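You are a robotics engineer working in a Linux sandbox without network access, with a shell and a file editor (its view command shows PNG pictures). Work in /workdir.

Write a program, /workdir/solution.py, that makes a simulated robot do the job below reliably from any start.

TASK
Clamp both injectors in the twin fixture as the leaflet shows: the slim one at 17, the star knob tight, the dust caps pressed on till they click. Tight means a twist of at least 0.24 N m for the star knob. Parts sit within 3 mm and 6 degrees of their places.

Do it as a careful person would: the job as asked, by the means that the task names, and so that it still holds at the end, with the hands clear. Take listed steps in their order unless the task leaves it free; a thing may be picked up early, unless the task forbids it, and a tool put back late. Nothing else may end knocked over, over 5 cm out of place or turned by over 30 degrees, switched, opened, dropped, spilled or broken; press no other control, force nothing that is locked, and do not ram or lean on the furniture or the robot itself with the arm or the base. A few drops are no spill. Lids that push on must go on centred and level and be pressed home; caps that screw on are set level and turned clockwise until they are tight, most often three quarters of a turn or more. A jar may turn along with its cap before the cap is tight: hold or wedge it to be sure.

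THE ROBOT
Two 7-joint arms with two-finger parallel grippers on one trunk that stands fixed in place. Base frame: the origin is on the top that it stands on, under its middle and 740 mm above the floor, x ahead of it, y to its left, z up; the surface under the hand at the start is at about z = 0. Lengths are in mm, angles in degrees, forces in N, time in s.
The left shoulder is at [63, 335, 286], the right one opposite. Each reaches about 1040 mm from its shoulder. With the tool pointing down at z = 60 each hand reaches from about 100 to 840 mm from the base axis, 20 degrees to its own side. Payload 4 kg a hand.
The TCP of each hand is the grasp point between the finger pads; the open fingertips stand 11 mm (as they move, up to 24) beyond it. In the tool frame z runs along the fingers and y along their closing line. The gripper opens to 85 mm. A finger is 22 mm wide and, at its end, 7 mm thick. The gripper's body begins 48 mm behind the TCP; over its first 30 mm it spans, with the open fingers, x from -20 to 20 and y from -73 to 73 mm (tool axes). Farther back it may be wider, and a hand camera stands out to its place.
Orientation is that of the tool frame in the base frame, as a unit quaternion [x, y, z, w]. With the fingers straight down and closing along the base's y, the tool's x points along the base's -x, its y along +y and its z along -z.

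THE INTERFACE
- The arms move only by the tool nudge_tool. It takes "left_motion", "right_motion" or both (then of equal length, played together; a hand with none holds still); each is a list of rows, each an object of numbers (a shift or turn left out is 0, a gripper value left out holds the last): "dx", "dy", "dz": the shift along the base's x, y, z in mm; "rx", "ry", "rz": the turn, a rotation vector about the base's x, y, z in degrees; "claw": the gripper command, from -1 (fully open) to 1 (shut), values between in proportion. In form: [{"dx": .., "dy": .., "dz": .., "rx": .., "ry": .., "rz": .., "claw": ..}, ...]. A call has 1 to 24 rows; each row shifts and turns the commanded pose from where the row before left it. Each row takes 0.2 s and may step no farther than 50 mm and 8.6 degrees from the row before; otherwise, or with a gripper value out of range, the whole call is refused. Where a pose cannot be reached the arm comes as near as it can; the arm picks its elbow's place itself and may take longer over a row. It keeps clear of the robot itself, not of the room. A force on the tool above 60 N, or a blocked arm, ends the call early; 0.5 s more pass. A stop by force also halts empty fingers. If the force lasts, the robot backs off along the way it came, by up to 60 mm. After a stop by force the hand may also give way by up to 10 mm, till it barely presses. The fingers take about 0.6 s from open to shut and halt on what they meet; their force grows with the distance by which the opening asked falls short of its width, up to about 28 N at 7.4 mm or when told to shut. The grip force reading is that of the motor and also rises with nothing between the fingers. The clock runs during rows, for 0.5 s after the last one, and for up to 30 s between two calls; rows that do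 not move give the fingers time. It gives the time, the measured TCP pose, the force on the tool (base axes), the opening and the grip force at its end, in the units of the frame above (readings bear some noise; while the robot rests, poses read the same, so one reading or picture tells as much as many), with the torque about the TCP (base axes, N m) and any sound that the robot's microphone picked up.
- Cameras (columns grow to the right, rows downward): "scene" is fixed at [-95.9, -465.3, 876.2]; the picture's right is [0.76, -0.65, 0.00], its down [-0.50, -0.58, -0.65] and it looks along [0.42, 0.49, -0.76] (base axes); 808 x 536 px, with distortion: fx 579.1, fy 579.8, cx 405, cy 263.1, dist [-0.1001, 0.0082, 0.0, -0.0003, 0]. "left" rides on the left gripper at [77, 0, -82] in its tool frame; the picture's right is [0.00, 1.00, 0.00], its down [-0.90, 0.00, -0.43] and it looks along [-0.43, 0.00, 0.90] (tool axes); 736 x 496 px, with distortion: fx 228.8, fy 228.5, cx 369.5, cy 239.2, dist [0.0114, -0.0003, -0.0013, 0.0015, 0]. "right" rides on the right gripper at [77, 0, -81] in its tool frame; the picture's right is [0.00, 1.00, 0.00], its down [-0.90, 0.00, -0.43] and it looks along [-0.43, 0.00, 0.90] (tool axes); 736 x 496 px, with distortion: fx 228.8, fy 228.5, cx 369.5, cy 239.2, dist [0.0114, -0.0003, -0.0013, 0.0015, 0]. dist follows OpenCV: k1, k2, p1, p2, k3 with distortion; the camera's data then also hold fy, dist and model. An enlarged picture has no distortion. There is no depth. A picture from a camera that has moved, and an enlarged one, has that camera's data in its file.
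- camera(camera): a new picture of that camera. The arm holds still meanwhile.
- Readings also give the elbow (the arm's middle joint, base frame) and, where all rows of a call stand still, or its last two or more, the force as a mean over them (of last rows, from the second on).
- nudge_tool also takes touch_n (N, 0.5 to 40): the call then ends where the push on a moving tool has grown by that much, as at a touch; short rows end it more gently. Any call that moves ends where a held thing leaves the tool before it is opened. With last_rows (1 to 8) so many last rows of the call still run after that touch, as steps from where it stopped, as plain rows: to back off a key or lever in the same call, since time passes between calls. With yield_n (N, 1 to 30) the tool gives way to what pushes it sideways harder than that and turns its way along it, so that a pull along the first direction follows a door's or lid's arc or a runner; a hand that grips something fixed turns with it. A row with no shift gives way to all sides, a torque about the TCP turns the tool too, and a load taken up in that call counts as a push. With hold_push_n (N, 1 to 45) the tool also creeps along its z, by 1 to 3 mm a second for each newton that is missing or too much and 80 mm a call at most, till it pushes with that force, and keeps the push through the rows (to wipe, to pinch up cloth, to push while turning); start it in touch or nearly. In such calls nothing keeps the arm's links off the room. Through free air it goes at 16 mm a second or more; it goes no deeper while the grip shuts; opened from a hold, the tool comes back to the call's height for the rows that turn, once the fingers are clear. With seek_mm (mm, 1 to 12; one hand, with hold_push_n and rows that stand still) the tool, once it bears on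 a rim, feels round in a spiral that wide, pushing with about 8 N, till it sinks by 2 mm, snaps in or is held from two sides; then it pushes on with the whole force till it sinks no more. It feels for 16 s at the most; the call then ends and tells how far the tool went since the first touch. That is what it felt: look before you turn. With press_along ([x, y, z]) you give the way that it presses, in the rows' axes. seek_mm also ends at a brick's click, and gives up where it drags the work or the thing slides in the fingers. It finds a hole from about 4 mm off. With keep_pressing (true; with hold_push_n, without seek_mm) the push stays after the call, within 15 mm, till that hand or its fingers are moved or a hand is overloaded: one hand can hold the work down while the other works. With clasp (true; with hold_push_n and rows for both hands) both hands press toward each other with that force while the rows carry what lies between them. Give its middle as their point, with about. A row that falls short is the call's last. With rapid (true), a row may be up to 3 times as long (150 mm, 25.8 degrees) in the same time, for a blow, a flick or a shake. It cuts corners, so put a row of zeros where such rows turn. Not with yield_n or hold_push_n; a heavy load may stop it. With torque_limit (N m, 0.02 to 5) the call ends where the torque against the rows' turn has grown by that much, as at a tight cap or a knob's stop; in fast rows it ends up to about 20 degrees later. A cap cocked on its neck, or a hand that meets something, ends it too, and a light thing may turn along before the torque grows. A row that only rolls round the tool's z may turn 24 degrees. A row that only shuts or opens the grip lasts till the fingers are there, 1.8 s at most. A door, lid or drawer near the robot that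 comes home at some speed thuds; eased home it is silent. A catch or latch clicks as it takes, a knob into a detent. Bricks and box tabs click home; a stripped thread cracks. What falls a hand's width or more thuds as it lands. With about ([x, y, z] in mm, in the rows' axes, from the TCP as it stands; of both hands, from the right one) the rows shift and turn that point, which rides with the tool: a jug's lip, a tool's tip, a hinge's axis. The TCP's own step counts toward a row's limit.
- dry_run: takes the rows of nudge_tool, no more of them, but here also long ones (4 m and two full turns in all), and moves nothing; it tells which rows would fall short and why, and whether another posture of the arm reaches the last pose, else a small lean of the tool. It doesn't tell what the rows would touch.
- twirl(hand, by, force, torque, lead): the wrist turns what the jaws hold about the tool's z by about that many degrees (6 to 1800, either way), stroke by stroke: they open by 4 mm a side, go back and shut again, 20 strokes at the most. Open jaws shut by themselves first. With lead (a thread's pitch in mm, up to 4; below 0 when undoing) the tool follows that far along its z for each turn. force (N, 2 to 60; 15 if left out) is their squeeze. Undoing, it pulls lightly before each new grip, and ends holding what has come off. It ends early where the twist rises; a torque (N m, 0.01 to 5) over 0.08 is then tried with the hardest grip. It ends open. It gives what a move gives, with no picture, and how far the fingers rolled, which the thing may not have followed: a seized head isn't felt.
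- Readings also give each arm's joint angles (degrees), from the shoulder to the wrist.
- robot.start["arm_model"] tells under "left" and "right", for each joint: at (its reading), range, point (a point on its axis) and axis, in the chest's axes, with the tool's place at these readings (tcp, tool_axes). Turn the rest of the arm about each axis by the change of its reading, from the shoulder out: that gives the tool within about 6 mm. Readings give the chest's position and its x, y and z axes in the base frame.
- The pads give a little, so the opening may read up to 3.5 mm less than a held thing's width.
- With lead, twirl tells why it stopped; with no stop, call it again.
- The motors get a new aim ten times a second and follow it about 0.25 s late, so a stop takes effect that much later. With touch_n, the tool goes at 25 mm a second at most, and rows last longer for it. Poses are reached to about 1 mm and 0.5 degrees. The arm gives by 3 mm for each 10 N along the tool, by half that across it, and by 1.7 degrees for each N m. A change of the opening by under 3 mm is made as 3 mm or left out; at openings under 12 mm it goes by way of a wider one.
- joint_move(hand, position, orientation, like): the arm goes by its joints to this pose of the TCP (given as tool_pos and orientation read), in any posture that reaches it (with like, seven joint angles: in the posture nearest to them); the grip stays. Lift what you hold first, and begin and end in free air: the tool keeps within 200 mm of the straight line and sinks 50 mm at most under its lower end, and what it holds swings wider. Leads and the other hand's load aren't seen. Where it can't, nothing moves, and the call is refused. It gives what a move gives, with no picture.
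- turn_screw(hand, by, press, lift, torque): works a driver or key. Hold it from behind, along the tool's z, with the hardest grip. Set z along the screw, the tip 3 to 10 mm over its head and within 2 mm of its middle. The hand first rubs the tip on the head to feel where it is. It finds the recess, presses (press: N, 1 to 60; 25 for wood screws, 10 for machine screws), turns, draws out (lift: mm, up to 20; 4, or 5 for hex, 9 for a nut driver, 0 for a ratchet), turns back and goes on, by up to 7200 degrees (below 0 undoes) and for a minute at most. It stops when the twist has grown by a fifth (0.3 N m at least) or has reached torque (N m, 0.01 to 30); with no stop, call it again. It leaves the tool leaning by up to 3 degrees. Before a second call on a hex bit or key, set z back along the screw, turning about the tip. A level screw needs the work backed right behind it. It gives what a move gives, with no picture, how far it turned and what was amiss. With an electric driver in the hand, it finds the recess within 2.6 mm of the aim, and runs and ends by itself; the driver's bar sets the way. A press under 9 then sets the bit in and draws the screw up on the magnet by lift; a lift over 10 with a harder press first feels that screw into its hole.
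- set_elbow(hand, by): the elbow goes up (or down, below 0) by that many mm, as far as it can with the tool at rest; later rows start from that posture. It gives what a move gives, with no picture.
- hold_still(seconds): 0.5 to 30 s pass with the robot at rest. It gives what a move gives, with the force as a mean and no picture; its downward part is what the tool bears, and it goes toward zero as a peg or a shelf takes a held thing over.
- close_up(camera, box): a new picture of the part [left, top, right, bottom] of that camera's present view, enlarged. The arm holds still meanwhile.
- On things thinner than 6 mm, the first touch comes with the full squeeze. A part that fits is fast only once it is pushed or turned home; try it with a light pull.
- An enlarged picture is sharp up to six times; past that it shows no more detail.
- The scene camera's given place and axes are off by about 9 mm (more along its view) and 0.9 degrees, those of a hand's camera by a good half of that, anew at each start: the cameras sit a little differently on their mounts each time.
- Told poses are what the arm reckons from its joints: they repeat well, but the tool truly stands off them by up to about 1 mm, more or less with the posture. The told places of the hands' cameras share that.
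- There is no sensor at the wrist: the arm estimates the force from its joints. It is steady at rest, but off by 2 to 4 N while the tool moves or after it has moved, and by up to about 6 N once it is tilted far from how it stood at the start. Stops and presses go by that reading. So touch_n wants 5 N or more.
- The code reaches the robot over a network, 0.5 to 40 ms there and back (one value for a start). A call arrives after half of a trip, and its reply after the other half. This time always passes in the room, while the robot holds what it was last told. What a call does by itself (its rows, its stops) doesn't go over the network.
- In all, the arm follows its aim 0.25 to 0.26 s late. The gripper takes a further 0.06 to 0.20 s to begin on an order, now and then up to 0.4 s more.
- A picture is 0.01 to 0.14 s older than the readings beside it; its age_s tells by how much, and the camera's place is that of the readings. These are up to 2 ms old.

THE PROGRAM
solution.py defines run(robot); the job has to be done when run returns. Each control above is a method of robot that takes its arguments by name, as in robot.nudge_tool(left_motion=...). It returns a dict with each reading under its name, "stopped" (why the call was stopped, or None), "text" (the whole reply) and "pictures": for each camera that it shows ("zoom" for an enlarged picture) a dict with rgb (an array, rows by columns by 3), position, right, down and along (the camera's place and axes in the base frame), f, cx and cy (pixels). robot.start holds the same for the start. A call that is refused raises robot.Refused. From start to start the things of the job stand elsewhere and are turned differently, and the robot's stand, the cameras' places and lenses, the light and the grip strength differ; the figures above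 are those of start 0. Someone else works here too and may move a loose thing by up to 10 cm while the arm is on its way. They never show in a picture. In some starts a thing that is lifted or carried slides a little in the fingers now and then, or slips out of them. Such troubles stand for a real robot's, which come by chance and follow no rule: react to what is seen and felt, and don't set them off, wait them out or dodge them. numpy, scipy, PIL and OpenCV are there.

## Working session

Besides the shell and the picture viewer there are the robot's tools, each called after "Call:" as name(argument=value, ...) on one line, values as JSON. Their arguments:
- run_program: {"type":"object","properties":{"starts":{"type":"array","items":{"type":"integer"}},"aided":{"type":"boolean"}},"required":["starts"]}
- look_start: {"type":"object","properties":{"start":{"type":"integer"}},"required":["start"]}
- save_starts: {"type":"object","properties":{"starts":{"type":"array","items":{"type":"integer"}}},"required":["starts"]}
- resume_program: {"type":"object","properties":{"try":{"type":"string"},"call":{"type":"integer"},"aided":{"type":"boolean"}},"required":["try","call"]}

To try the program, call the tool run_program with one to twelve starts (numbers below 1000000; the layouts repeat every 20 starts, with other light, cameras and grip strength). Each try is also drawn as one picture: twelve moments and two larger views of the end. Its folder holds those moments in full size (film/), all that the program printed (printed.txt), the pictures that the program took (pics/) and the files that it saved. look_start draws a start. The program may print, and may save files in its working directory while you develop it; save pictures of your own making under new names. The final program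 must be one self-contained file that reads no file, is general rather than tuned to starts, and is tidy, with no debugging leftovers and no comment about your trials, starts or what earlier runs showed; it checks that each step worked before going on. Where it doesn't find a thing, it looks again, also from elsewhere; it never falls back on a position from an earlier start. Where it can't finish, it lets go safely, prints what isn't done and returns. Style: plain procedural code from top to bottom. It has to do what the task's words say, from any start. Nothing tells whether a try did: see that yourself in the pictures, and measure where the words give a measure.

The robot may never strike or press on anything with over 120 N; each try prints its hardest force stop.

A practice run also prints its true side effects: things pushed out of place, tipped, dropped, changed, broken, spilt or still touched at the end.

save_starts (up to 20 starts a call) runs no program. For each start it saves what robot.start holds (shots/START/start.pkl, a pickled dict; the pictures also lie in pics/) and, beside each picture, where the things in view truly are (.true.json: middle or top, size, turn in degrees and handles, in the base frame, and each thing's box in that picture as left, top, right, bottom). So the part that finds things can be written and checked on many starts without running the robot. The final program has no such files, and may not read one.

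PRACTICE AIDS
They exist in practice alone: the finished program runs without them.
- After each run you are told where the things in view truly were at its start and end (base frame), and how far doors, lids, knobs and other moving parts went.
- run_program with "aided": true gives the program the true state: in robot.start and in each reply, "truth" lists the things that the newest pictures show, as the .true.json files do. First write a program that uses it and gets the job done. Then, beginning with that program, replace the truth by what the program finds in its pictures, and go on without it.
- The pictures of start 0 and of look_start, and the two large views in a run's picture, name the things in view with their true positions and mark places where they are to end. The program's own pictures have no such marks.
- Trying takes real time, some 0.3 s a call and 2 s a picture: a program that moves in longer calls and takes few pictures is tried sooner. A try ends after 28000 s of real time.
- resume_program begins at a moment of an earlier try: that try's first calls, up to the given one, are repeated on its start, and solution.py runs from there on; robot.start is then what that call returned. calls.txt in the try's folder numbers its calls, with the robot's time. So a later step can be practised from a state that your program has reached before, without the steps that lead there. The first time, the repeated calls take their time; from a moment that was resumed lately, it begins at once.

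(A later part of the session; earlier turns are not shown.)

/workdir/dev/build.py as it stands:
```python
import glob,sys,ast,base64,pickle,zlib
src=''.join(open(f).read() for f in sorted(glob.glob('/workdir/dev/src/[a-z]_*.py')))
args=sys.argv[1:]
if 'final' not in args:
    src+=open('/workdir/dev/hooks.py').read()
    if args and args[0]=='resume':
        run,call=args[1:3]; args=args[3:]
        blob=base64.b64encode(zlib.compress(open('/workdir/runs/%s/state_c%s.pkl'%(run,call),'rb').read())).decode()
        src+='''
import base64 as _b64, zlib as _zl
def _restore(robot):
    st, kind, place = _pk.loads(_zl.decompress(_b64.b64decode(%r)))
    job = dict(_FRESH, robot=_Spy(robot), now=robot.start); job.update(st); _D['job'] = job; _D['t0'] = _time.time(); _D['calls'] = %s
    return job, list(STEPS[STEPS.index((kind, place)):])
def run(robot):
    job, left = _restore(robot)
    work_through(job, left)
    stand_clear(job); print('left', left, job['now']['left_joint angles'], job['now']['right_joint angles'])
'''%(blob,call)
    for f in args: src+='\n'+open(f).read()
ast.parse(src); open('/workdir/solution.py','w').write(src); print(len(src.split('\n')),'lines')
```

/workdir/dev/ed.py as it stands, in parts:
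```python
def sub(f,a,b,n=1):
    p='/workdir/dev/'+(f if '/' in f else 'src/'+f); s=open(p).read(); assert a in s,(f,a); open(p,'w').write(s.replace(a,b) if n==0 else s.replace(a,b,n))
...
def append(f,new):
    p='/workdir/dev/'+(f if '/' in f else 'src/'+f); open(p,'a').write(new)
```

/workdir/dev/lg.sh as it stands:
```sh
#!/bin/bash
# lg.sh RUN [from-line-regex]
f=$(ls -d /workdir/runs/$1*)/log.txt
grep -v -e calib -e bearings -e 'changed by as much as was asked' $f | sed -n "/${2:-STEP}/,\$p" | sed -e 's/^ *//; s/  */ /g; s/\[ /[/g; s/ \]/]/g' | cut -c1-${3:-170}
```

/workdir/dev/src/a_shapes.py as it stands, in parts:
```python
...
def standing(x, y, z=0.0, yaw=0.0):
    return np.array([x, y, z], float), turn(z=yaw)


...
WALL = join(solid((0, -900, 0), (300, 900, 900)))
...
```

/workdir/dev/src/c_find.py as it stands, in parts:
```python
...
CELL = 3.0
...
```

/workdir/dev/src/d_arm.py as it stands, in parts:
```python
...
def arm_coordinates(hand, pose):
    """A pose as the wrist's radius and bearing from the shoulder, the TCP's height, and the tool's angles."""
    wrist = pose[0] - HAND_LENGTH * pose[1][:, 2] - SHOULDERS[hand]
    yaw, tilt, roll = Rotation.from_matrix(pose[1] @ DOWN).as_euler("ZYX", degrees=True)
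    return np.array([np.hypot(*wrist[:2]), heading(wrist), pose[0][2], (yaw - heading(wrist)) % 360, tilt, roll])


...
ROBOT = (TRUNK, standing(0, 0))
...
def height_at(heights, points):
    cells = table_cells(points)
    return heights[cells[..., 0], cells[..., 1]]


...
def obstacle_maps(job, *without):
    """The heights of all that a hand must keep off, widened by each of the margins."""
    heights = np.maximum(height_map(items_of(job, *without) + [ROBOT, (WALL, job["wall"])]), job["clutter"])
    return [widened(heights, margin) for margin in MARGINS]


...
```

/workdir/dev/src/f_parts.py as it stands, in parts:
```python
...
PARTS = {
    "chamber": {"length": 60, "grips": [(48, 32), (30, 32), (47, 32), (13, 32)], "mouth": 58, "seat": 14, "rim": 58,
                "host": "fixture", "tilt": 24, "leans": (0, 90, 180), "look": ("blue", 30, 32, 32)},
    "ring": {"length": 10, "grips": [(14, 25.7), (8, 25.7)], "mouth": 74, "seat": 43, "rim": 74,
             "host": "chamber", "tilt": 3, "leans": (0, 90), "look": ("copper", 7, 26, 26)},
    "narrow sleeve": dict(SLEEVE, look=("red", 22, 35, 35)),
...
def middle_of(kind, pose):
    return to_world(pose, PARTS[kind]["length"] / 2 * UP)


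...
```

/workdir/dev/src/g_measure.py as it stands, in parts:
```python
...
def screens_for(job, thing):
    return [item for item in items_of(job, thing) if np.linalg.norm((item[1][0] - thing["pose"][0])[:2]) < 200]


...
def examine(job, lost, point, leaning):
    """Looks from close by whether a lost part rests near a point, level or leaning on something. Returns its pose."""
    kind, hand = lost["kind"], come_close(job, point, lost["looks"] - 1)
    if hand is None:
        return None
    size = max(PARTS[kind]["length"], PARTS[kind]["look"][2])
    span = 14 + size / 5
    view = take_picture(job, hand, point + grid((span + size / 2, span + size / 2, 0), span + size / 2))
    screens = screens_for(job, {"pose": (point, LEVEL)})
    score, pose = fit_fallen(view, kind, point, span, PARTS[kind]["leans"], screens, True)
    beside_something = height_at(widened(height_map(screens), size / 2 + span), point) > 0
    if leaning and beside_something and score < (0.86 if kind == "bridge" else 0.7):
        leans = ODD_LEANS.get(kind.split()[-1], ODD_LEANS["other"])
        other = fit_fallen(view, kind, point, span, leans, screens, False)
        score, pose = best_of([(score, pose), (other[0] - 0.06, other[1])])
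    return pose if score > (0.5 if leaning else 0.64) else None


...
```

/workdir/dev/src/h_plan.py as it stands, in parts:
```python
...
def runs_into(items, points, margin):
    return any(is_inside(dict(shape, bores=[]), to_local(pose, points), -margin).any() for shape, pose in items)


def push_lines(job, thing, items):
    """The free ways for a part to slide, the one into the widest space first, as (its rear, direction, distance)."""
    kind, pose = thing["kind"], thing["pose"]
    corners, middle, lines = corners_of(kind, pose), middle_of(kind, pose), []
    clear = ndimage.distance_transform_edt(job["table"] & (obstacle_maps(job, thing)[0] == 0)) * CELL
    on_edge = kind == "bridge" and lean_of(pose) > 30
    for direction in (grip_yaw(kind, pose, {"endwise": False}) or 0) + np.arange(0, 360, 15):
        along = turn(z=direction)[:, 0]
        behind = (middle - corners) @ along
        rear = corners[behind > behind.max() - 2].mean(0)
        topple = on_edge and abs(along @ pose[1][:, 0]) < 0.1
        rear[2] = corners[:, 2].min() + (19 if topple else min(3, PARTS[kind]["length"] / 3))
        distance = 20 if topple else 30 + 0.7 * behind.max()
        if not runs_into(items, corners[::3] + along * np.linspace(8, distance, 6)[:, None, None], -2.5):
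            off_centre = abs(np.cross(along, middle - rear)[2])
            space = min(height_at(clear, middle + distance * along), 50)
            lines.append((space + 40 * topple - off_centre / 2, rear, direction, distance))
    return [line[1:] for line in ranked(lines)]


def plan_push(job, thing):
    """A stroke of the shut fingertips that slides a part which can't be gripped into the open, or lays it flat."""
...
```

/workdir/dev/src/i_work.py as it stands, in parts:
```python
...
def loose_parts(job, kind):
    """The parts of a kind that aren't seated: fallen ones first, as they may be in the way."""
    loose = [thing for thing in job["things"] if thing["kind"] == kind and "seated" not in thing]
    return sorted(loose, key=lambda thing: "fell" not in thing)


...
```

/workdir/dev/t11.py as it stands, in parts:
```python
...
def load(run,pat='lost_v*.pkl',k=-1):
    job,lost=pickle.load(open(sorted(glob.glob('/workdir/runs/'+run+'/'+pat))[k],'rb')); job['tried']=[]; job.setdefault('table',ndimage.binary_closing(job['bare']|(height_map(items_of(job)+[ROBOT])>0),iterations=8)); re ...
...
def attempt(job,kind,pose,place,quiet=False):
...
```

```bash
cd /workdir; python3 dev/sm.py 024 | grep -E 'start|FORCED|LOSE|FAILED|leant|REFUSED|PUSH|NOT FOUND' | cut -c1-170 | head -90; grep -h -i -E 'leant|lean on|bump|collid' runs/024*/log.txt | cut -c1-250 | head
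```

```text
024_start79 839.3
  c248 bridge 0: FORCED DROP bridge 0.44 [415. -79. 105.]
  c248 bridge 0: LOSE bridge [415. -79. 110.] fit_part
  c280 washer 0: LOSE washer [359. -69. 14.] g
024_start80 858.3
  c62 chamber 52: LOSE chamber [438. -53. 30.] g
  c126 ring 52: FORCED DROP ring 0.19 [398. 138. 106.]
  c126 ring 52: LOSE ring [398. 138. 111.] fit_part
024_start81 1022.6
  c114 ring 52: TRAVEL FAILED left [335.7 197.08 131.52] [325.4 342.9 84.1] [21.7, 21.0, 30.7, 137.8, -23.9, 25.8, -7.4]
  c114 ring 52: LOSE ring [325. 343. 62.] fit_part
  c158 ring -52: TRAVEL FAILED left [335.5 93.08 131.7] [345.9 113.5 200.1] [42.2, 14.3, 6.3, 111.5, -1.7, 54.5, 68.5]
  c158 ring -52: LOSE ring [346. 114. 177.] fit_part
  c227 wide sleeve -52: FORCED DROP wide sleeve 0.55 [294. -26. 57.]
  c227 wide sleeve -52: LOSE wide sleeve [294. -25. 73.] fit_part
  c266 slim injector 52: LOSE slim injector [382. 462. 106.] pick_up
  c285 slim injector 52: FORCED DROP slim injector 0.14 [374. 423. 140.]
  c285 slim injector 52: LOSE slim injector [374. 424. 200.] fit_part
  c294 slim injector 52: LOSE slim injector [385. 463. 65.] g
  c370 bridge 0: FORCED DROP bridge 0.25 [424. 11. 130.]
  c370 bridge 0: LOSE bridge [424. 11. 135.] fit_part
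  c418 washer 0: FORCED DROP washer 0.78 [345. 116. 181.]
  c418 washer 0: LOSE washer [345. 116. 183.] fit_part
024_start82 799.0
  c239 bridge 0: FORCED DROP bridge 0.68 [307. 49. 180.]
  c239 bridge 0: LOSE bridge [307. 49. 185.] fit_part
024_start83 1137.4
  c310 cap 52: FORCED DROP cap 0.82 [317. 5. 188.]
  c310 cap 52: LOSE cap [317. 5. 196.] fit_part
  c347 cap -52: PUSH ('right', array([289., -43., 87.]), array([289., 17., 87.]), array([297., 75., 87., 105., 30., 0.])) cpu 2.0
  c353 cap -52: LOSE cap [309. 58. 65.] do_step
  c364 cap -52: PUSH ('right', array([272., 50., 84.]), array([305., 18., 84.]), array([442., 92., 84., 73., 50., 0.])) cpu 1.5
  c370 cap -52: LOSE cap [346. -1. 65.] do_step
  c513 cap -52: LOSE cap [333. 53. 157.] pick_up
  c527 cap -52: LOSE cap [335. 54. 155.] pick_up
  c541 cap -52: LOSE cap [339. 47. 153.] pick_up
  c544 cap -52: PUSH None cpu 0.1
  c544 cap -52: LOSE cap [337. 47. 153.] do_step
  c545 cap -52: PUSH None cpu 0.1
  c545 cap -52: LOSE cap [336. 47. 153.] do_step
  c546 cap -52: PUSH None cpu 0.1
  c546 cap -52: LOSE cap [336. 47. 152.] do_step
  c546 cap -52: STEP FAILED cap -52.0
024_start84 955.8
  c89 chamber -52: TRAVEL FAILED right [153.34 368.7 120.59] [149.1 317.5 155.7] [71.6, 53.8, -7.1, 51.8, -11.2, 73.2, -92.9]
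  c186 wide sleeve -52: PUSH ('left', array([78., 54., 27.]), array([111., -2., 27.]), array([273., -35., 27., 65., 50., -0.])) cpu 1.3
  c193 wide sleeve -52: LOSE wide sleeve [119. -54. 17.] do_step
  c255 thick injector -52: LOSE thick injector [331. 416. 117.] pick_up
  c331 knob 0: FORCED DROP knob 0.41 [329. 56. 152.]
  c331 knob 0: LOSE knob [329. 56. 167.] fit_part
  c386 knob 0: REFUSED joint_move it found no way there; nothing moved
  c427 cap 52: FORCED DROP cap 0.41 [379. 70. 153.]
  c427 cap 52: LOSE cap [379. 70. 161.] fit_part
024_start85 1101.0
  c77 chamber 52: FORCED DROP chamber 0.81 [336. 76. 81.]
  c77 chamber 52: LOSE chamber [336. 76. 111.] fit_part
  c172 ring 52: FORCED DROP ring 0.55 [385. 78. 96.]
  c172 ring 52: LOSE ring [385. 78. 101.] fit_part
  c300 thick injector -52: FORCED DROP thick injector 0.75 [360. 27. 190.]
  c300 thick injector -52: LOSE thick injector [360. 28. 250.] fit_part
  c346 bridge 0: FORCED DROP bridge 0.76 [363. -65. 180.]
  c346 bridge 0: LOSE bridge [363. -65. 185.] fit_part
  c358 bridge 0: PUSH ('right', array([463., -108., 29.]), array([490., -205., 29.]), array([311., 35., 29., 160., 30., 0.])) cpu 0.5
  c364 bridge 0: LOSE bridge [522. -300. 15.] do_step
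  c372 bridge 0: PUSH ('right', array([495., -286., 43.]), array([523., -278., 43.]), array([437., 6., 43., 191., 0., 0.])) cpu 0.2
  c378 bridge 0: LOSE bridge [544. -271. 15.] do_step
  c429 bridge 0: LOSE bridge [526. -276. 17.] pick_up
024_start86 774.5
  c248 thick injector -52: FORCED DROP thick injector 0.08 [470. 265. 86.]
  c248 thick injector -52: LOSE thick injector [470. 266. 146.] fit_part
```

View /workdir/runs/024_start83/film.png

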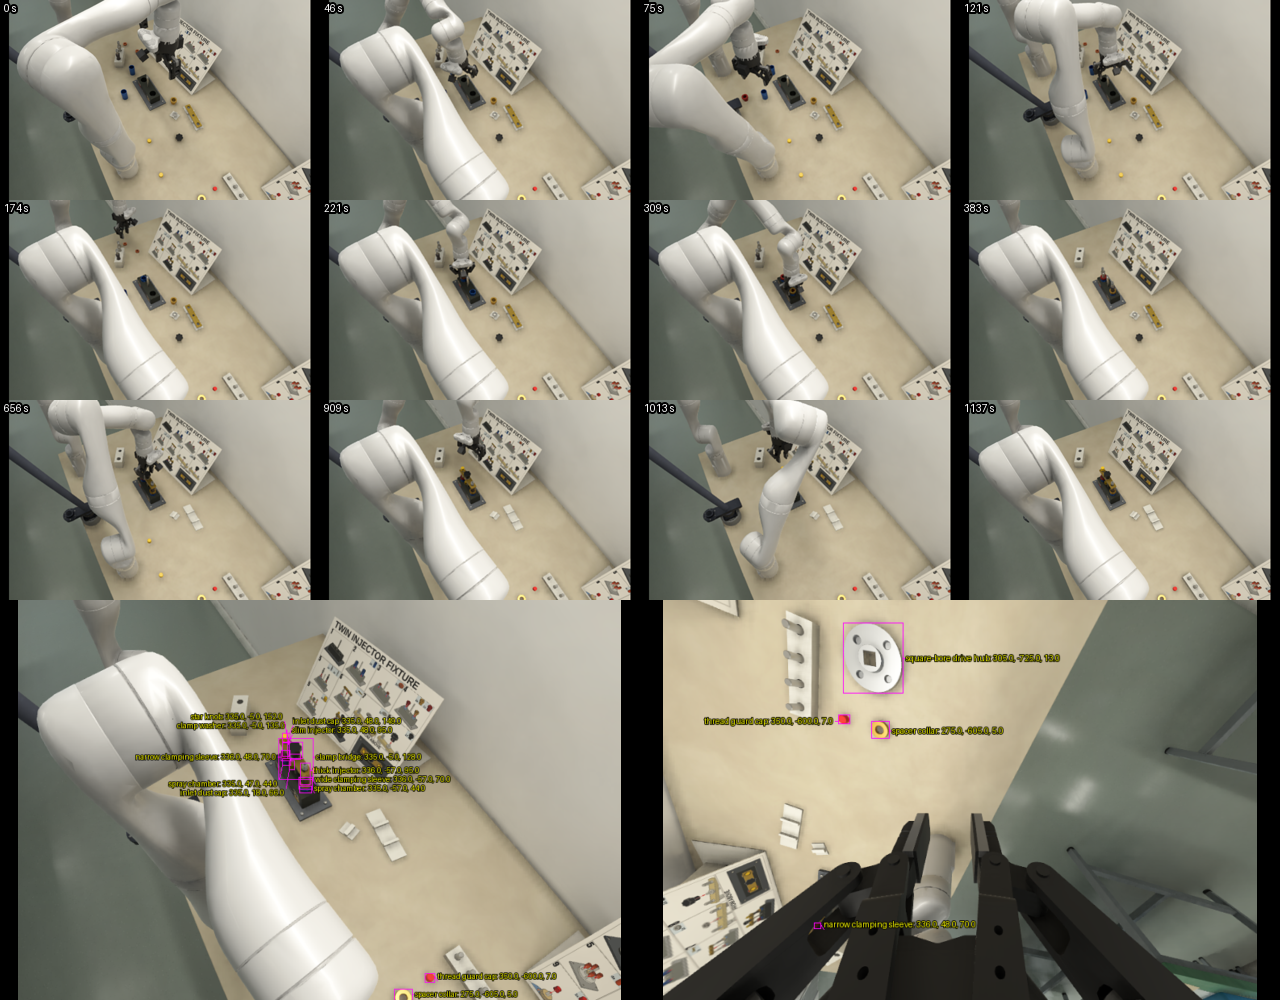

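```bash
cd /workdir; bash dev/lg.sh 024_start83 'FORCED DROP cap' 200 | grep -v dry_run | awk 'NR<45 || NR>0' | cut -c1-190 | head -120
```

```text
705.2 c310 FORCED DROP cap 0.82 [317. 5. 188.]
705.2 c310 LOSE cap [317. 5. 196.] fit_part
710.5 c315 standing v68 cap False (0.51, 0) [334.49 48.34 156.6] lean 180.0 Terr [26.5 49.3 82.6] tilt 0 find_in_place
713.1 c318 standing v69 cap False (0.56, 0) [335.02 -57.5 156.53] lean 180.0 Terr [27. -56.5 82.5] tilt 0 find_in_place
715.4 c321 suspects v70 left [[305, -1, 65]] Terr [-308. 1. -58.] tilt 0
718.3 c324 examine v71 cap [305. -1. 65.] 0.91 [308. -2. 66.] lean 0.0 Terr [0.2 -0.9 -0.4] tilt 0 cpu 1.0
718.3 c324 look_again cap 1 (array([308., -2., 58.]), 0.0, None)
718.3 c324 plan None cpu 1.1
727.0 c327 plan ('right', 'cost', 36, 'pick', [247, -40, 29, 180, -17, 0], 'grip', [14, 16, 0, False], 'end', [527, 63, 169, 227, -17, 0], None) cpu 0.5
731.4 c330 standing v72 cap True (0.86, 0) [174.82 -430.74 -0.53] lean 0.0 Terr [0.8 0.3 -0.5] tilt 0 pick_up
735.1 c333 standing v73 cap True (0.83, 0) [174.56 -430.48 -0.96] lean 0.0 Terr [0.6 0.5 -1.] tilt 0 pick_up
737.5 c335 pick True w 18.1 44.6 [-39, 30, 2, 143, -2, 24, 3]
744.9 c338 held v74 True (0.79, 105) slid [0.13 0.02 0.21] rot [-0.02 -0.17 -0.] Terr [-0.6 -0.6 -1.3] tilt 1 w 18.1
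744.9 c338 target (0.84, 101) [0.05 0.48]
747.6 c340 push {'touch_n': 7.0} True foot 158.3 xy [-0.07 -0.14] F [-0.4, 0.0, 1.2] w 18.1
750.1 c341 push {'touch_n': 7.0} False foot 141.0 xy [0.43 -0.24] F [0.6, 0.3, 1.0] w 18.1
752.0 c342 push {'touch_n': 16} True foot 140.7 xy [0.1 0.1] F [-0.3, -1.4, 9.6] w 18.1
752.0 c343 <nudge_tool glide ['heard: snap']
753.9 c343 push {'touch_n': 16} True foot 139.8 xy [-0.3 -0.5] F [-1.9, -2.7, 17.4] w 18.1
756.6 c346 seated v75 True (0.84, 143) [0.45 -0.36 -0.85] 0.5 Terr [0.4 0.1 -1.5] tilt 0
756.6 c346 STEP cap -52.0 real 862
756.6 c346 plan None cpu 1.1
756.6 c347 PUSH ('right', array([289., -43., 87.]), array([289., 17., 87.]), array([297., 75., 87., 105., 30., 0.])) cpu 2.0
774.3 c353 LOSE cap [309. 58. 65.] do_step
778.8 c357 standing v76 cap False (-0.0, 0) [310.14 -3.31 57.92] lean 0.5 Terr [-4.9 -33.4 -0.1] tilt 0 find_in_place
783.9 c360 suspects v77 right [[310, 30, 65]] Terr [-315. -30. -58.] tilt 0
788.8 c363 examine v78 cap [310. 30. 65.] 0.8 [314. 31. 66.] lean 0.0 Terr [-1.2 1.3 -0.4] tilt 0 cpu 1.8
788.8 c363 look_again cap 2 (array([314., 31., 58.]), 0.0, None)
788.8 c363 plan None cpu 1.1
788.8 c364 PUSH ('right', array([272., 50., 84.]), array([305., 18., 84.]), array([442., 92., 84., 73., 50., 0.])) cpu 1.5
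805.7 c370 LOSE cap [346. -1. 65.] do_step
811.2 c374 standing v79 cap False (0.4, 0) [334.32 -55.79 156.57] lean 180.0 Terr [-0.7 -103.8 -0.4] tilt 0 find_in_place
813.7 c377 standing v80 cap False (0.0, 0) [315.39 32.25 57.73] lean 1.2 Terr [-19.5 14.4 -0.3] tilt 0 find_in_place
819.1 c380 suspects v81 right [] Terr [-335. -18. -58.] tilt 0
823.2 c383 suspects v82 right [] Terr [-335. -18. -58.] tilt 0
830.8 c387 suspects v83 right [] Terr [-335. -18. -58.] tilt 0
847.2 c393 suspects v84 left [] Terr [-335. -18. -58.] tilt 0
858.7 c398 suspects v85 right [[349, -7, 101]] Terr [-335. -18. -58.] tilt 0
864.2 c401 examine v86 cap [349. -7. 101.] 0.4 [347. -16. 174.] lean 0.0 Terr [12. -63.7 25.3] tilt 0 cpu 2.1
864.2 c401 examine v86 cap [349. -7. 101.] 0.33 [346. -15. 177.] lean 14.9 Terr [10.7 -63. 27.7] tilt 0 cpu 9.5
888.5 c406 suspects v87 left [] Terr [-335. -18. -58.] tilt 0
891.0 c409 suspects v88 left [[349, 25, 97]] Terr [-335. -18. -58.] tilt 0
897.2 c413 examine v89 cap [349. 25. 97.] 0.54 [334. 43. 164.] lean 0.0 Terr [-1.1 -5.1 15.5] tilt 0 cpu 1.9
897.2 c413 examine v89 cap [349. 25. 97.] 0.57 [334. 42. 165.] lean 15.3 Terr [-0.8 -6.1 15.8] tilt 0 cpu 9.1
897.2 c413 look_again cap 3 (array([334., 43., 156.]), 0.0, None)
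897.2 c414 plan ('left', 'cost', 19, 'pick', [397, -46, 185, 126, 0, 0], 'grip', [14, 16, 0, False], 'end', [475, -55, 169, 144, 0, 0], None) cpu 0.7
913.1 c417 standing v90 cap True (0.47, 0) [333.69 39.77 156.26] lean 1.8 Terr [-1.1 -8.4 15.3] tilt 0 pick_up
917.2 c420 standing v91 cap False (0.34, 0) [333.87 36.81 156.37] lean 2.6 Terr [-1.1 -11.6 15.4] tilt 0 pick_up
918.9 c421 pick False w 34.4 0.1 [18, 20, -38, 98, 13, 66, 40]
918.9 c422 plan ('left', 'cost', 21, 'pick', [399, -47, 184, 157, 0, 0], 'grip', [14, 16, 0, False], 'end', [466, -55, 169, 174, 2, 0], None) cpu 0.7
922.8 c425 standing v92 cap True (0.57, 0) [336.57 40.8 156.11] lean 1.6 Terr [1.8 -7.3 15.1] tilt 0 pick_up
926.8 c428 standing v93 cap False (0.37, 0) [337.29 37.13 156.16] lean 2.9 Terr [2.6 -11.1 15.2] tilt 0 pick_up
928.5 c429 pick False w 34.4 0.1 [23, 19, -30, 99, 10, 65, 13]
928.5 c430 plan ('left', 'cost', 21, 'pick', [401, -46, 184, 296, 0, 0], 'grip', [14, 16, 0, False], 'end', [474, -54, 169, 304, 0, 0], None) cpu 0.7
936.0 c434 standing v94 cap True (0.54, 0) [337.47 53. 155.94] lean 1.6 Terr [2.7 5. 14.9] tilt 0 pick_up
936.0 c434 pick False w 34.4 0.1 [44, 16, -3, 100, 1, 64, -117]
936.0 c435 plan ('left', 'cost', 19, 'pick', [392, -45, 184, 295, 0, 0], 'grip', [14, 16, 0, False], 'end', [472, -55, 169, 174, 1, 0], None) cpu 0.8
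939.7 c438 standing v95 cap True (0.57, 0) [337.33 53.44 155.39] lean 2.5 Terr [2.6 5.6 14.4] tilt 0 pick_up
944.0 c441 standing v96 cap False (0.39, 0) [337.75 57.01 154.04] lean 2.5 Terr [3.1 9. 13.] tilt 0 pick_up
945.7 c442 pick False w 34.4 0.0 [42, 15, -2, 101, 0, 64, -115]
945.7 c443 plan ('left', 'cost', 18, 'pick', [392, -45, 183, 95, 0, 0], 'grip', [14, 16, 0, False], 'end', [467, -53, 169, 303, -2, 0], None) cpu 0.8
954.7 c447 standing v97 cap True (0.55, 0) [330.41 42.88 155.39] lean 3.2 Terr [-4.3 -4.8 14.4] tilt 0 pick_up
954.7 c447 pick False w 34.4 0.2 [13, 20, -43, 100, 15, 66, 70]
963.6 c450 plan ('right', 'cost', 22, 'pick', [461, 54, 183, 226, 0, 0], 'grip', [14, 16, 0, False], 'end', [379, 44, 169, 206, 2, 0], None) cpu 0.9
972.9 c454 standing v98 cap True (0.47, 0) [334.4 54.14 154.7] lean 4.0 Terr [-0.2 6.5 13.7] tilt 0 pick_up
972.9 c454 pick False w 34.4 0.0 [22, 33, -51, 87, 26, 73, 23]
972.9 c455 plan ('right', 'cost', 18, 'pick', [473, 54, 183, 55, 0, 0], 'grip', [14, 16, 0, False], 'end', [383, 44, 169, 56, -2, 0], None) cpu 0.9
982.4 c459 standing v99 cap True (0.59, 0) [336.34 43.4 154.34] lean 3.5 Terr [1.7 -4.2 13.3] tilt 0 pick_up
982.4 c459 pick False w 34.4 0.1 [49, 26, -9, 86, 4, 69, -128]
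982.4 c460 plan ('right', 'cost', 19, 'pick', [465, 53, 182, 226, 0, 0], 'grip', [14, 16, 0, False], 'end', [378, 44, 169, 206, 2, 0], None) cpu 1.4
992.4 c464 standing v100 cap True (0.48, 0) [334.86 53.73 153.82] lean 5.0 Terr [-0. 6.4 12.8] tilt 0 pick_up
992.4 c464 pick False w 34.4 0.0 [23, 33, -50, 86, 26, 73, 24]
992.4 c465 plan ('right', 'cost', 18, 'pick', [473, 54, 182, 55, 0, 0], 'grip', [14, 16, 0, False], 'end', [375, 42, 169, 58, -4, 0], None) cpu 1.3
1002.3 c469 standing v101 cap True (0.62, 0) [336.58 43.69 153.59] lean 3.4 Terr [1.6 -3.8 12.6] tilt 0 pick_up
1002.3 c469 pick False w 34.4 0.1 [48, 26, -10, 86, 4, 68, -128]
1002.3 c470 plan ('right', 'cost', 19, 'pick', [466, 54, 182, 226, 0, 0], 'grip', [14, 16, 0, False], 'end', [372, 44, 168, 206, 3, 0], None) cpu 1.7
1012.6 c474 standing v102 cap True (0.5, 0) [334.37 53.41 153.95] lean 5.7 Terr [-0.7 6.2 12.9] tilt 0 pick_up
1012.6 c474 pick False w 34.4 0.0 [22, 33, -51, 87, 26, 73, 23]
1012.6 c475 plan ('right', 'cost', 18, 'pick', [473, 55, 182, 55, 0, 0], 'grip', [14, 16, 0, False], 'end', [372, 41, 169, 59, -5, 0], None) cpu 1.3
1022.6 c479 standing v103 cap True (0.59, 0) [336.67 43.5 153.76] lean 3.5 Terr [1.6 -4. 12.7] tilt 0 pick_up
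1022.6 c479 pick False w 34.4 0.1 [48, 26, -9, 86, 4, 68, -128]
1022.6 c480 plan ('right', 'cost', 19, 'pick', [465, 54, 182, 226, 0, 0], 'grip', [14, 16, 0, False], 'end', [371, 44, 168, 206, 3, 0], None) cpu 1.5
1032.7 c484 standing v104 cap True (0.5, 0) [334.76 54.44 152.94] lean 2.6 Terr [-0.2 6.8 11.9] tilt 0 pick_up
1032.7 c484 pick False w 34.4 0.1 [23, 33, -50, 86, 26, 73, 24]
1032.7 c485 plan ('right', 'cost', 18, 'pick', [473, 54, 181, 55, 0, 0], 'grip', [14, 16, 0, False], 'end', [381, 43, 169, 57, -2, 0], None) cpu 1.4
1042.7 c489 standing v105 cap True (0.63, 0) [336.34 43.83 152.85] lean 3.4 Terr [1.3 -3.7 11.8] tilt 0 pick_up
1042.7 c489 pick False w 34.4 0.0 [48, 26, -10, 86, 4, 68, -128]
1042.7 c490 plan ('right', 'cost', 19, 'pick', [465, 54, 181, 226, 0, 0], 'grip', [14, 16, 0, False], 'end', [371, 44, 168, 206, 3, 0], None) cpu 1.7
1053.1 c494 standing v106 cap True (0.54, 0) [334.98 53.32 152.2] lean 5.4 Terr [-0.2 6.1 11.2] tilt 0 pick_up
1053.1 c494 pick False w 34.4 0.1 [22, 33, -51, 86, 26, 73, 23]
1053.1 c495 plan ('right', 'cost', 53, 'pick', [473, 54, 184, 55, 0, 0], 'grip', [14, 9, 3.5, False], 'end', [372, 41, 172, 59, -5, 0], None) cpu 1.7
1063.7 c499 standing v107 cap True (0.67, 0) [336.2 44.2 151.73] lean 3.7 Terr [1.2 -3.3 10.7] tilt 0 pick_up
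1063.7 c499 pick False w 27.4 0.1 [48, 26, -9, 86, 4, 69, -128]
1063.7 c500 plan ('right', 'cost', 54, 'pick', [466, 54, 183, 226, 0, 0], 'grip', [14, 9, 3.5, False], 'end', [370, 44, 172, 206, 4, 0], None) cpu 1.9
1074.1 c504 standing v108 cap True (0.58, 0) [334.74 52.72 150.94] lean 5.6 Terr [-0.2 5.5 9.9] tilt 0 pick_up
1074.1 c504 pick False w 27.4 0.0 [23, 33, -51, 86, 26, 73, 23]
1074.1 c505 plan ('right', 'cost', 54, 'pick', [472, 54, 182, 255, 0, 0], 'grip', [14, 9, 3.5, False], 'end', [366, 44, 172, 196, 4, 0], None) cpu 1.8
1079.5 c508 standing v109 cap True (0.64, 0) [332.95 52.24 149.81] lean 5.9 Terr [-2. 5.1 8.8] tilt 0 pick_up
1083.7 c511 standing v110 cap True (0.49, 0) [332.58 52.32 148.71] lean 4.9 Terr [-2.4 5. 7.7] tilt 0 pick_up
1086.5 c513 LOSE cap [333. 53. 157.] pick_up
1088.7 c515 pick False w 28.1 0.0 [21, 37, -58, 85, 31, 76, 48]
1088.7 c516 standing v111 cap True (0.65, 0) [333.44 51.27 147.83] lean 5.4 Terr [-1.6 4. 6.8] tilt 0 find_in_place
1088.7 c516 look_again cap 1 (array([333., 51., 148.]), 5.4, None)
1088.7 c517 plan ('right', 'cost', 82, 'pick', [470, 54, 183, 225, 0, 0], 'grip', [14, 9, 7, False], 'end', [358, 44, 175, 196, 5, 0], None) cpu 1.8
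1094.0 c520 standing v112 cap True (0.65, 0) [335.16 51.66 148.02] lean 6.4 Terr [0. 4.5 7.] tilt 0 pick_up
1098.1 c523 standing v113 cap True (0.62, 0) [335.37 53.19 147.01] lean 6.2 Terr [0.3 6. 6.] tilt 0 pick_up
1102.2 c527 LOSE cap [335. 54. 155.] pick_up
1104.6 c529 pick False w 28.1 0.1 [25, 34, -50, 84, 26, 74, 23]
1104.6 c530 standing v114 cap True (0.72, 0) [334.75 51.34 147.22] lean 6.7 Terr [-0.4 4.3 6.2] tilt 0 find_in_place
1104.6 c530 look_again cap 1 (array([335., 51., 147.]), 6.7, None)
1104.6 c531 plan ('right', 'cost', 84, 'pick', [471, 54, 182, 85, 0, 0], 'grip', [14, 9, 7, False], 'end', [373, 41, 176, 59, -5, 0], None) cpu 1.7
1113.6 c535 standing v115 cap True (0.76, 0) [337. 46.36 147.31] lean 3.6 Terr [1.9 -1.1 6.3] tilt 0 pick_up
1117.9 c538 standing v116 cap True (0.68, 0) [338.04 45.32 145.52] lean 4.5 Terr [2.8 -2.1 4.5] tilt 0 pick_up
1121.2 c541 LOSE cap [339. 47. 153.] pick_up
1123.5 c543 pick False w 28.1 0.1 [44, 26, -14, 87, 7, 68, -100]
1123.5 c544 standing v117 cap True (0.8, 0) [336.7 46.53 144.77] lean 3.5 Terr [1.5 -1. 3.8] tilt 0 find_in_place
1123.5 c544 look_again cap 1 (array([337., 47., 145.]), 3.5, None)
1123.5 c544 plan None cpu 1.2
1123.5 c544 PUSH None cpu 0.1
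1123.5 c544 LOSE cap [337. 47. 153.] do_step
```

```bash
cd /workdir; bash dev/lg.sh 024_start84 'STEP chamber -52' 260 | head -14; echo ...; bash dev/lg.sh 024_start84 'STEP wide sleeve' 260 | head -22; echo; grep -h -E 'force|stopped|blocked' runs/024_start84/log.txt | grep -v 'as much as was asked' | cut -c1-250 | head
```

```text
162.6 c82 STEP chamber -52.0 real 176
169.6 c85 <dry_run plan_carry ['right hand would fall short: row 10, 11, 12 (row 10: the arm would meet the other arm; short by 79.0 mm and 0.0 degrees; another posture of the arm reaches the last pose)']
169.6 c86 plan ('right', 'cost', 65, 'pick', [691, 75, 61, 85, -17, 0], 'grip', [48, 16, 0, False], 'end', [492, 51, 86, 59, -17, 0], None) cpu 0.7
176.4 c89 <nudge_tool travel ['right hand out of reach, approached as far as the arm can: row 7 (row 7: the arm would meet the other arm; short by 12.0 mm and 0.0 degrees)']
178.4 c89 TRAVEL FAILED right [153.34 368.7 120.59] [149.1 317.5 155.7] [71.6, 53.8, -7.1, 51.8, -11.2, 73.2, -92.9]
178.4 c89 pick False w 47.9 0.0 [72, 54, -7, 52, -11, 73, -93]
178.4 c90 <dry_run plan_carry ['right hand would fall short: row 2, 3, 4, 5, 6, 7, 8, 9, 10, 11, 12 (row 2: the arm would meet the other arm; short by 5.0 mm and 1.0 degrees; another posture of the arm reaches the last pose)']
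178.4 c91 <dry_run plan_carry ['right hand would fall short: row 2, 3, 4, 5, 6, 7, 8, 9, 10 (row 2: the arm would meet the other arm; short by 4.0 mm and 0.0 degrees; another posture of the arm reaches the last pose)']
178.4 c92 <dry_run plan_carry ['right hand would fall short: row 2, 3, 4, 5, 6, 7, 8, 9, 10, 11, 12 (row 2: the arm would meet the other arm; short by 5.0 mm and 1.0 degrees; another posture of the arm reaches the last pose)']
178.4 c93 <dry_run plan_carry ['right hand would fall short: row 2, 3, 4, 5, 6, 7, 8, 9, 10 (row 2: the arm would meet the other arm; short by 4.0 mm and 0.0 degrees; another posture of the arm reaches the last pose)']
178.4 c94 plan ('right', 'cost', 91, 'pick', [689, 72, 60, 88, -23, 0], 'grip', [48, 16, 0, False], 'end', [477, 48, 87, 62, -23, 0], None) cpu 1.0
182.5 c97 standing v26 chamber True (0.91, 0) [150.44 368.9 -0.12] lean 0.0 Terr [-0.6 -0.1 -0.1] tilt 0 pick_up
186.3 c100 standing v27 chamber True (0.88, 0) [150.88 369.03 0.22] lean 0.0 Terr [-0.1 0. 0.2] tilt 0 pick_up
188.7 c102 pick True w 31.7 43.9 [70, 67, -9, 40, -15, 72, -89]
...
332.4 c185 STEP wide sleeve -52.0 real 368
332.4 c185 plan None cpu 1.1
332.4 c186 PUSH ('left', array([78., 54., 27.]), array([111., -2., 27.]), array([273., -35., 27., 65., 50., -0.])) cpu 1.3
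355.0 c193 LOSE wide sleeve [119. -54. 17.] do_step
359.1 c197 standing v42 wide sleeve False (0.0, 0) [84.94 2.54 0.01] lean 0.0 Terr [-11.1 38.5 0.] tilt 0 find_in_place
363.1 c200 suspects v43 left [[92, -35, 15], [303, 143, 22]] Terr [-96. 36. 0.] tilt 0
367.4 c203 examine v44 wide sleeve [92. -35. 15.] 0.93 [96. -37. 16.] lean 0.0 Terr [0. -1.2 -0.3] tilt 0 cpu 1.0
367.4 c203 look_again wide sleeve 1 (array([96., -37., -0.]), 0.0, None)
367.4 c204 plan ('left', 'cost', 35, 'pick', [421, -68, 36, 238, -23, 0], 'grip', [24, 16, 0, False], 'end', [344, -56, 89, 106, -23, 0], None) cpu 1.0
376.9 c208 standing v45 wide sleeve True (0.87, 0) [95.57 -36.59 -0.44] lean 0.0 Terr [-0.4 -0.6 -0.4] tilt 0 pick_up
380.7 c211 standing v46 wide sleeve True (0.88, 0) [95.77 -36.24 -0.15] lean 0.0 Terr [-0.2 -0.2 -0.1] tilt 0 pick_up
384.0 c214 pick True w 33.8 43.2 [57, 41, -15, 111, -15, 42, -47]
389.1 c216 held v47 True (0.81, 230) slid [0.43 -0.19 0.33] rot [0.08 0.16 0.] Terr [0.5 0.3 -0.9] tilt 0 w 33.8
389.1 c216 target (0.87, 288) [-0.32 0.12]
391.8 c218 push {'touch_n': 7.0} True foot 77.4 xy [0.65 0.22] F [0.9, -0.1, 0.7] w 33.8
395.4 c220 push {'touch_n': 7.0} False foot 53.4 xy [0.45 -0.38] F [-1.2, 1.1, 2.5] w 33.8
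397.7 c223 seated v48 True (0.87, 230) [-0.4 -0.33 0.15] 0.2 Terr [-0.3 0.4 -0.3] tilt 0
397.7 c223 STEP slim injector 52.0 real 442
397.7 c224 plan ('left', 'cost', 16, 'pick', [309, 30, 119, 114, 0, 0], 'grip', [101, 16, 0, False], 'end', [287, -17, 150, 107, 0, 0], None) cpu 1.5
405.0 c227 standing v49 slim injector True (0.79, 0) [327.8 484.55 4.13] lean 0.2 Terr [-0.4 0.6 0.1] tilt 1 pick_up
409.0 c230 standing v50 slim injector True (0.96, 0) [326.68 484.02 3.75] lean 0.6 Terr [-1.1 0.5 -0.3] tilt 1 pick_up
415.4 c235 pick True w 13.7 43.8 [-26, 11, 4, 123, -1, 47, 68]

 442.4 c255   <nudge_tool glide ['stopped in row 7 (left hand): the held thing left the tool; the commanded pose is now the measured one']
 848.1 c410   <twirl fit_part ['fingers rolled: 27.0', 'strokes: 2', 'stopped: the twist at the wrist rose to the torque asked for']
```

```bash
cd /workdir; cat > /tmp/e2.py <<'E'
exec(open('/workdir/dev/ed.py').read())
sub('h_plan.py','''    clear = ndimage.distance_transform_edt(job["table"] & (obstacle_maps(job, thing)[0] == 0)) * CELL
''','''    floor = corners[:, 2].min()
    clear = ndimage.distance_transform_edt(job["table"] & (obstacle_maps(job, thing)[0] < floor + 3)) * CELL
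''')
sub('h_plan.py','''        rear[2] = corners[:, 2].min() + (19''','''        rear[2] = floor + (19''')
sub('h_plan.py','''        if not runs_into(items, corners[::3] + along * np.linspace(8, distance, 6)[:, None, None], -2.5):
            off_centre = abs(np.cross(along, middle - rear)[2])
            space = min(height_at(clear, middle + distance * along), 50)
            lines.append((space + 40 * topple - off_centre / 2, rear, direction, distance))
''','''        space = min(height_at(clear, middle + distance * along), 50) + 40 * topple
        way = corners[::3] + along * np.linspace(8, distance, 6)[:, None, None]
        if space > min(height_at(clear, middle), 45) and not runs_into(items, way, -2.5):
            off_centre = abs(np.cross(along, middle - rear)[2])
            lines.append((space - off_centre / 2, rear, direction, distance))
''')
sub('g_measure.py','''    return pose if score > (0.5 if leaning else 0.64) else None
''','''    twins = [thing["pose"] for thing in job["things"] if thing["kind"] == kind and "seated" in thing]
    if any(np.linalg.norm((middle_of(kind, pose) - twin[0])[:2]) < 0.7 * PARTS[kind]["look"][3] for twin in twins):
        return None
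    return pose if score > (0.5 if leaning else 0.64) else None
''')
E
python3 /tmp/e2.py; cat dev/t11.py; ls runs/024_start83/state_c3*
```

```text
# offline: plans for given fallen poses
exec(open('/workdir/dev/vt.py').read())
can_visit=lambda *a:True; make_way_for=lambda *a:None
def load(run,pat='lost_v*.pkl',k=-1):
    job,lost=pickle.load(open(sorted(glob.glob('/workdir/runs/'+run+'/'+pat))[k],'rb')); job['tried']=[]; job.setdefault('table',ndimage.binary_closing(job['bare']|(height_map(items_of(job)+[ROBOT])>0),iterations=8)); return job,lost
def show(p): return p and (p['hand'],round(p['cost']),{k:(round(v) if k!='endwise' else v) for k,v in p['grip'].items()},'end',arm_coordinates(p['hand'],p['end']).round(),p['target'] and (p['target'][0].round(),round(lean_of(p['target']))))
def attempt(job,kind,pose,place,quiet=False):
    th={'kind':kind,'pose':pose,'fell':True}; job=dict(job,things=job['things']+[th],tried=[])
    for i in range(4):
        t0=time.time(); p=plan_carry(job,th,place)
        if not quiet: print('  ',show(p),'%.1fs'%(time.time()-t0))
        if not p:
            t0=time.time(); r=plan_push(job,th)
            if not quiet: print('   push',r and (r[0],r[1][0].round(),r[2][0].round(),arm_coordinates(r[0],r[1]).round()),'%.1fs'%(time.time()-t0))
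            if r: return -2
        if not p or p['target'] is None: return (i+1) if p else 0
        th['pose']=p['target']
    return -1
if len(sys.argv)==1:
  for run,kind,xy,yaw,lean,place in (('019_start60','thick injector',(120,325),-104,88,-52),('019_start64','slim injector',(238,429),-21,88,52),('019_start61','thick injector',(431,161),91,88,-52),('019_start61','thick injector',(431,161),-89,88,-52),('019_start63','chamber',(62,7),108,90,52)):
    job,lost=load(run,k=-1 if run!='019_start64' else 4); job['things']=[t for t in job['things'] if t['kind']!=kind or 'seated' in t]
    print(run,kind); attempt(job,kind,resting(kind,turn(z=yaw)@turn(y=lean),np.array([*xy,0.])),place)
runs/024_start83/state_c324.pkl
runs/024_start83/state_c346.pkl
runs/024_start83/state_c363.pkl
```

```bash
cd /workdir; cat > /tmp/t.py <<'E'
import sys; sys.argv=['x','y']
exec(open('/workdir/dev/t11.py').read())
job,kind,place=pickle.load(open('/workdir/runs/024_start83/state_c346.pkl','rb'))
th=loose_parts(job,'cap')[0]
items = screens_for(job, th) + [ROBOT, (WALL, job["wall"])]
print(th['pose'][0],[(round(d),round(s)) for r,d,s in push_lines(job,th,items)])
r=plan_push(job,th); print(r and (r[0],r[1][0].round(),r[2][0].round(),arm_coordinates(r[0],r[1]).round()))
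job['things']=[t for t in job['things'] if t is not th]
for x,y,z in ((308,-2,58),(314,31,58),(356,10,58),(312,-30,58),(335,18,58),(296,0,7.2),(375,30,7.2),(335,90,7.2)):
    print(x,y,z); attempt(job,'cap',standing(x,y,z),-52)
E
python3 dev/build.py; python3 /tmp/t.py
```

```text
2047 lines
[308.22  -1.86  57.61] [(180, 37), (165, 37), (195, 37), (150, 37), (210, 37), (135, 37), (225, 37), (240, 37), (120, 37), (255, 37), (105, 37)]
None
308 -2 58
   None 1.2s
   push None 1.6s
314 31 58
   None 1.2s
   push None 1.5s
356 10 58
   None 1.1s
   push None 1.7s
312 -30 58
   None 1.2s
   push None 1.5s
335 18 58
   None 1.2s
   push None 3.0s
296 0 7.2
   None 1.2s
   push None 1.5s
375 30 7.2
   None 1.2s
   push None 1.7s
335 90 7.2
   None 1.2s
   push ('right', array([289., 104.,  34.]), array([347., 120.,  34.]), array([684.,  76.,  34.,  29.,  50.,   0.])) 1.6s
```

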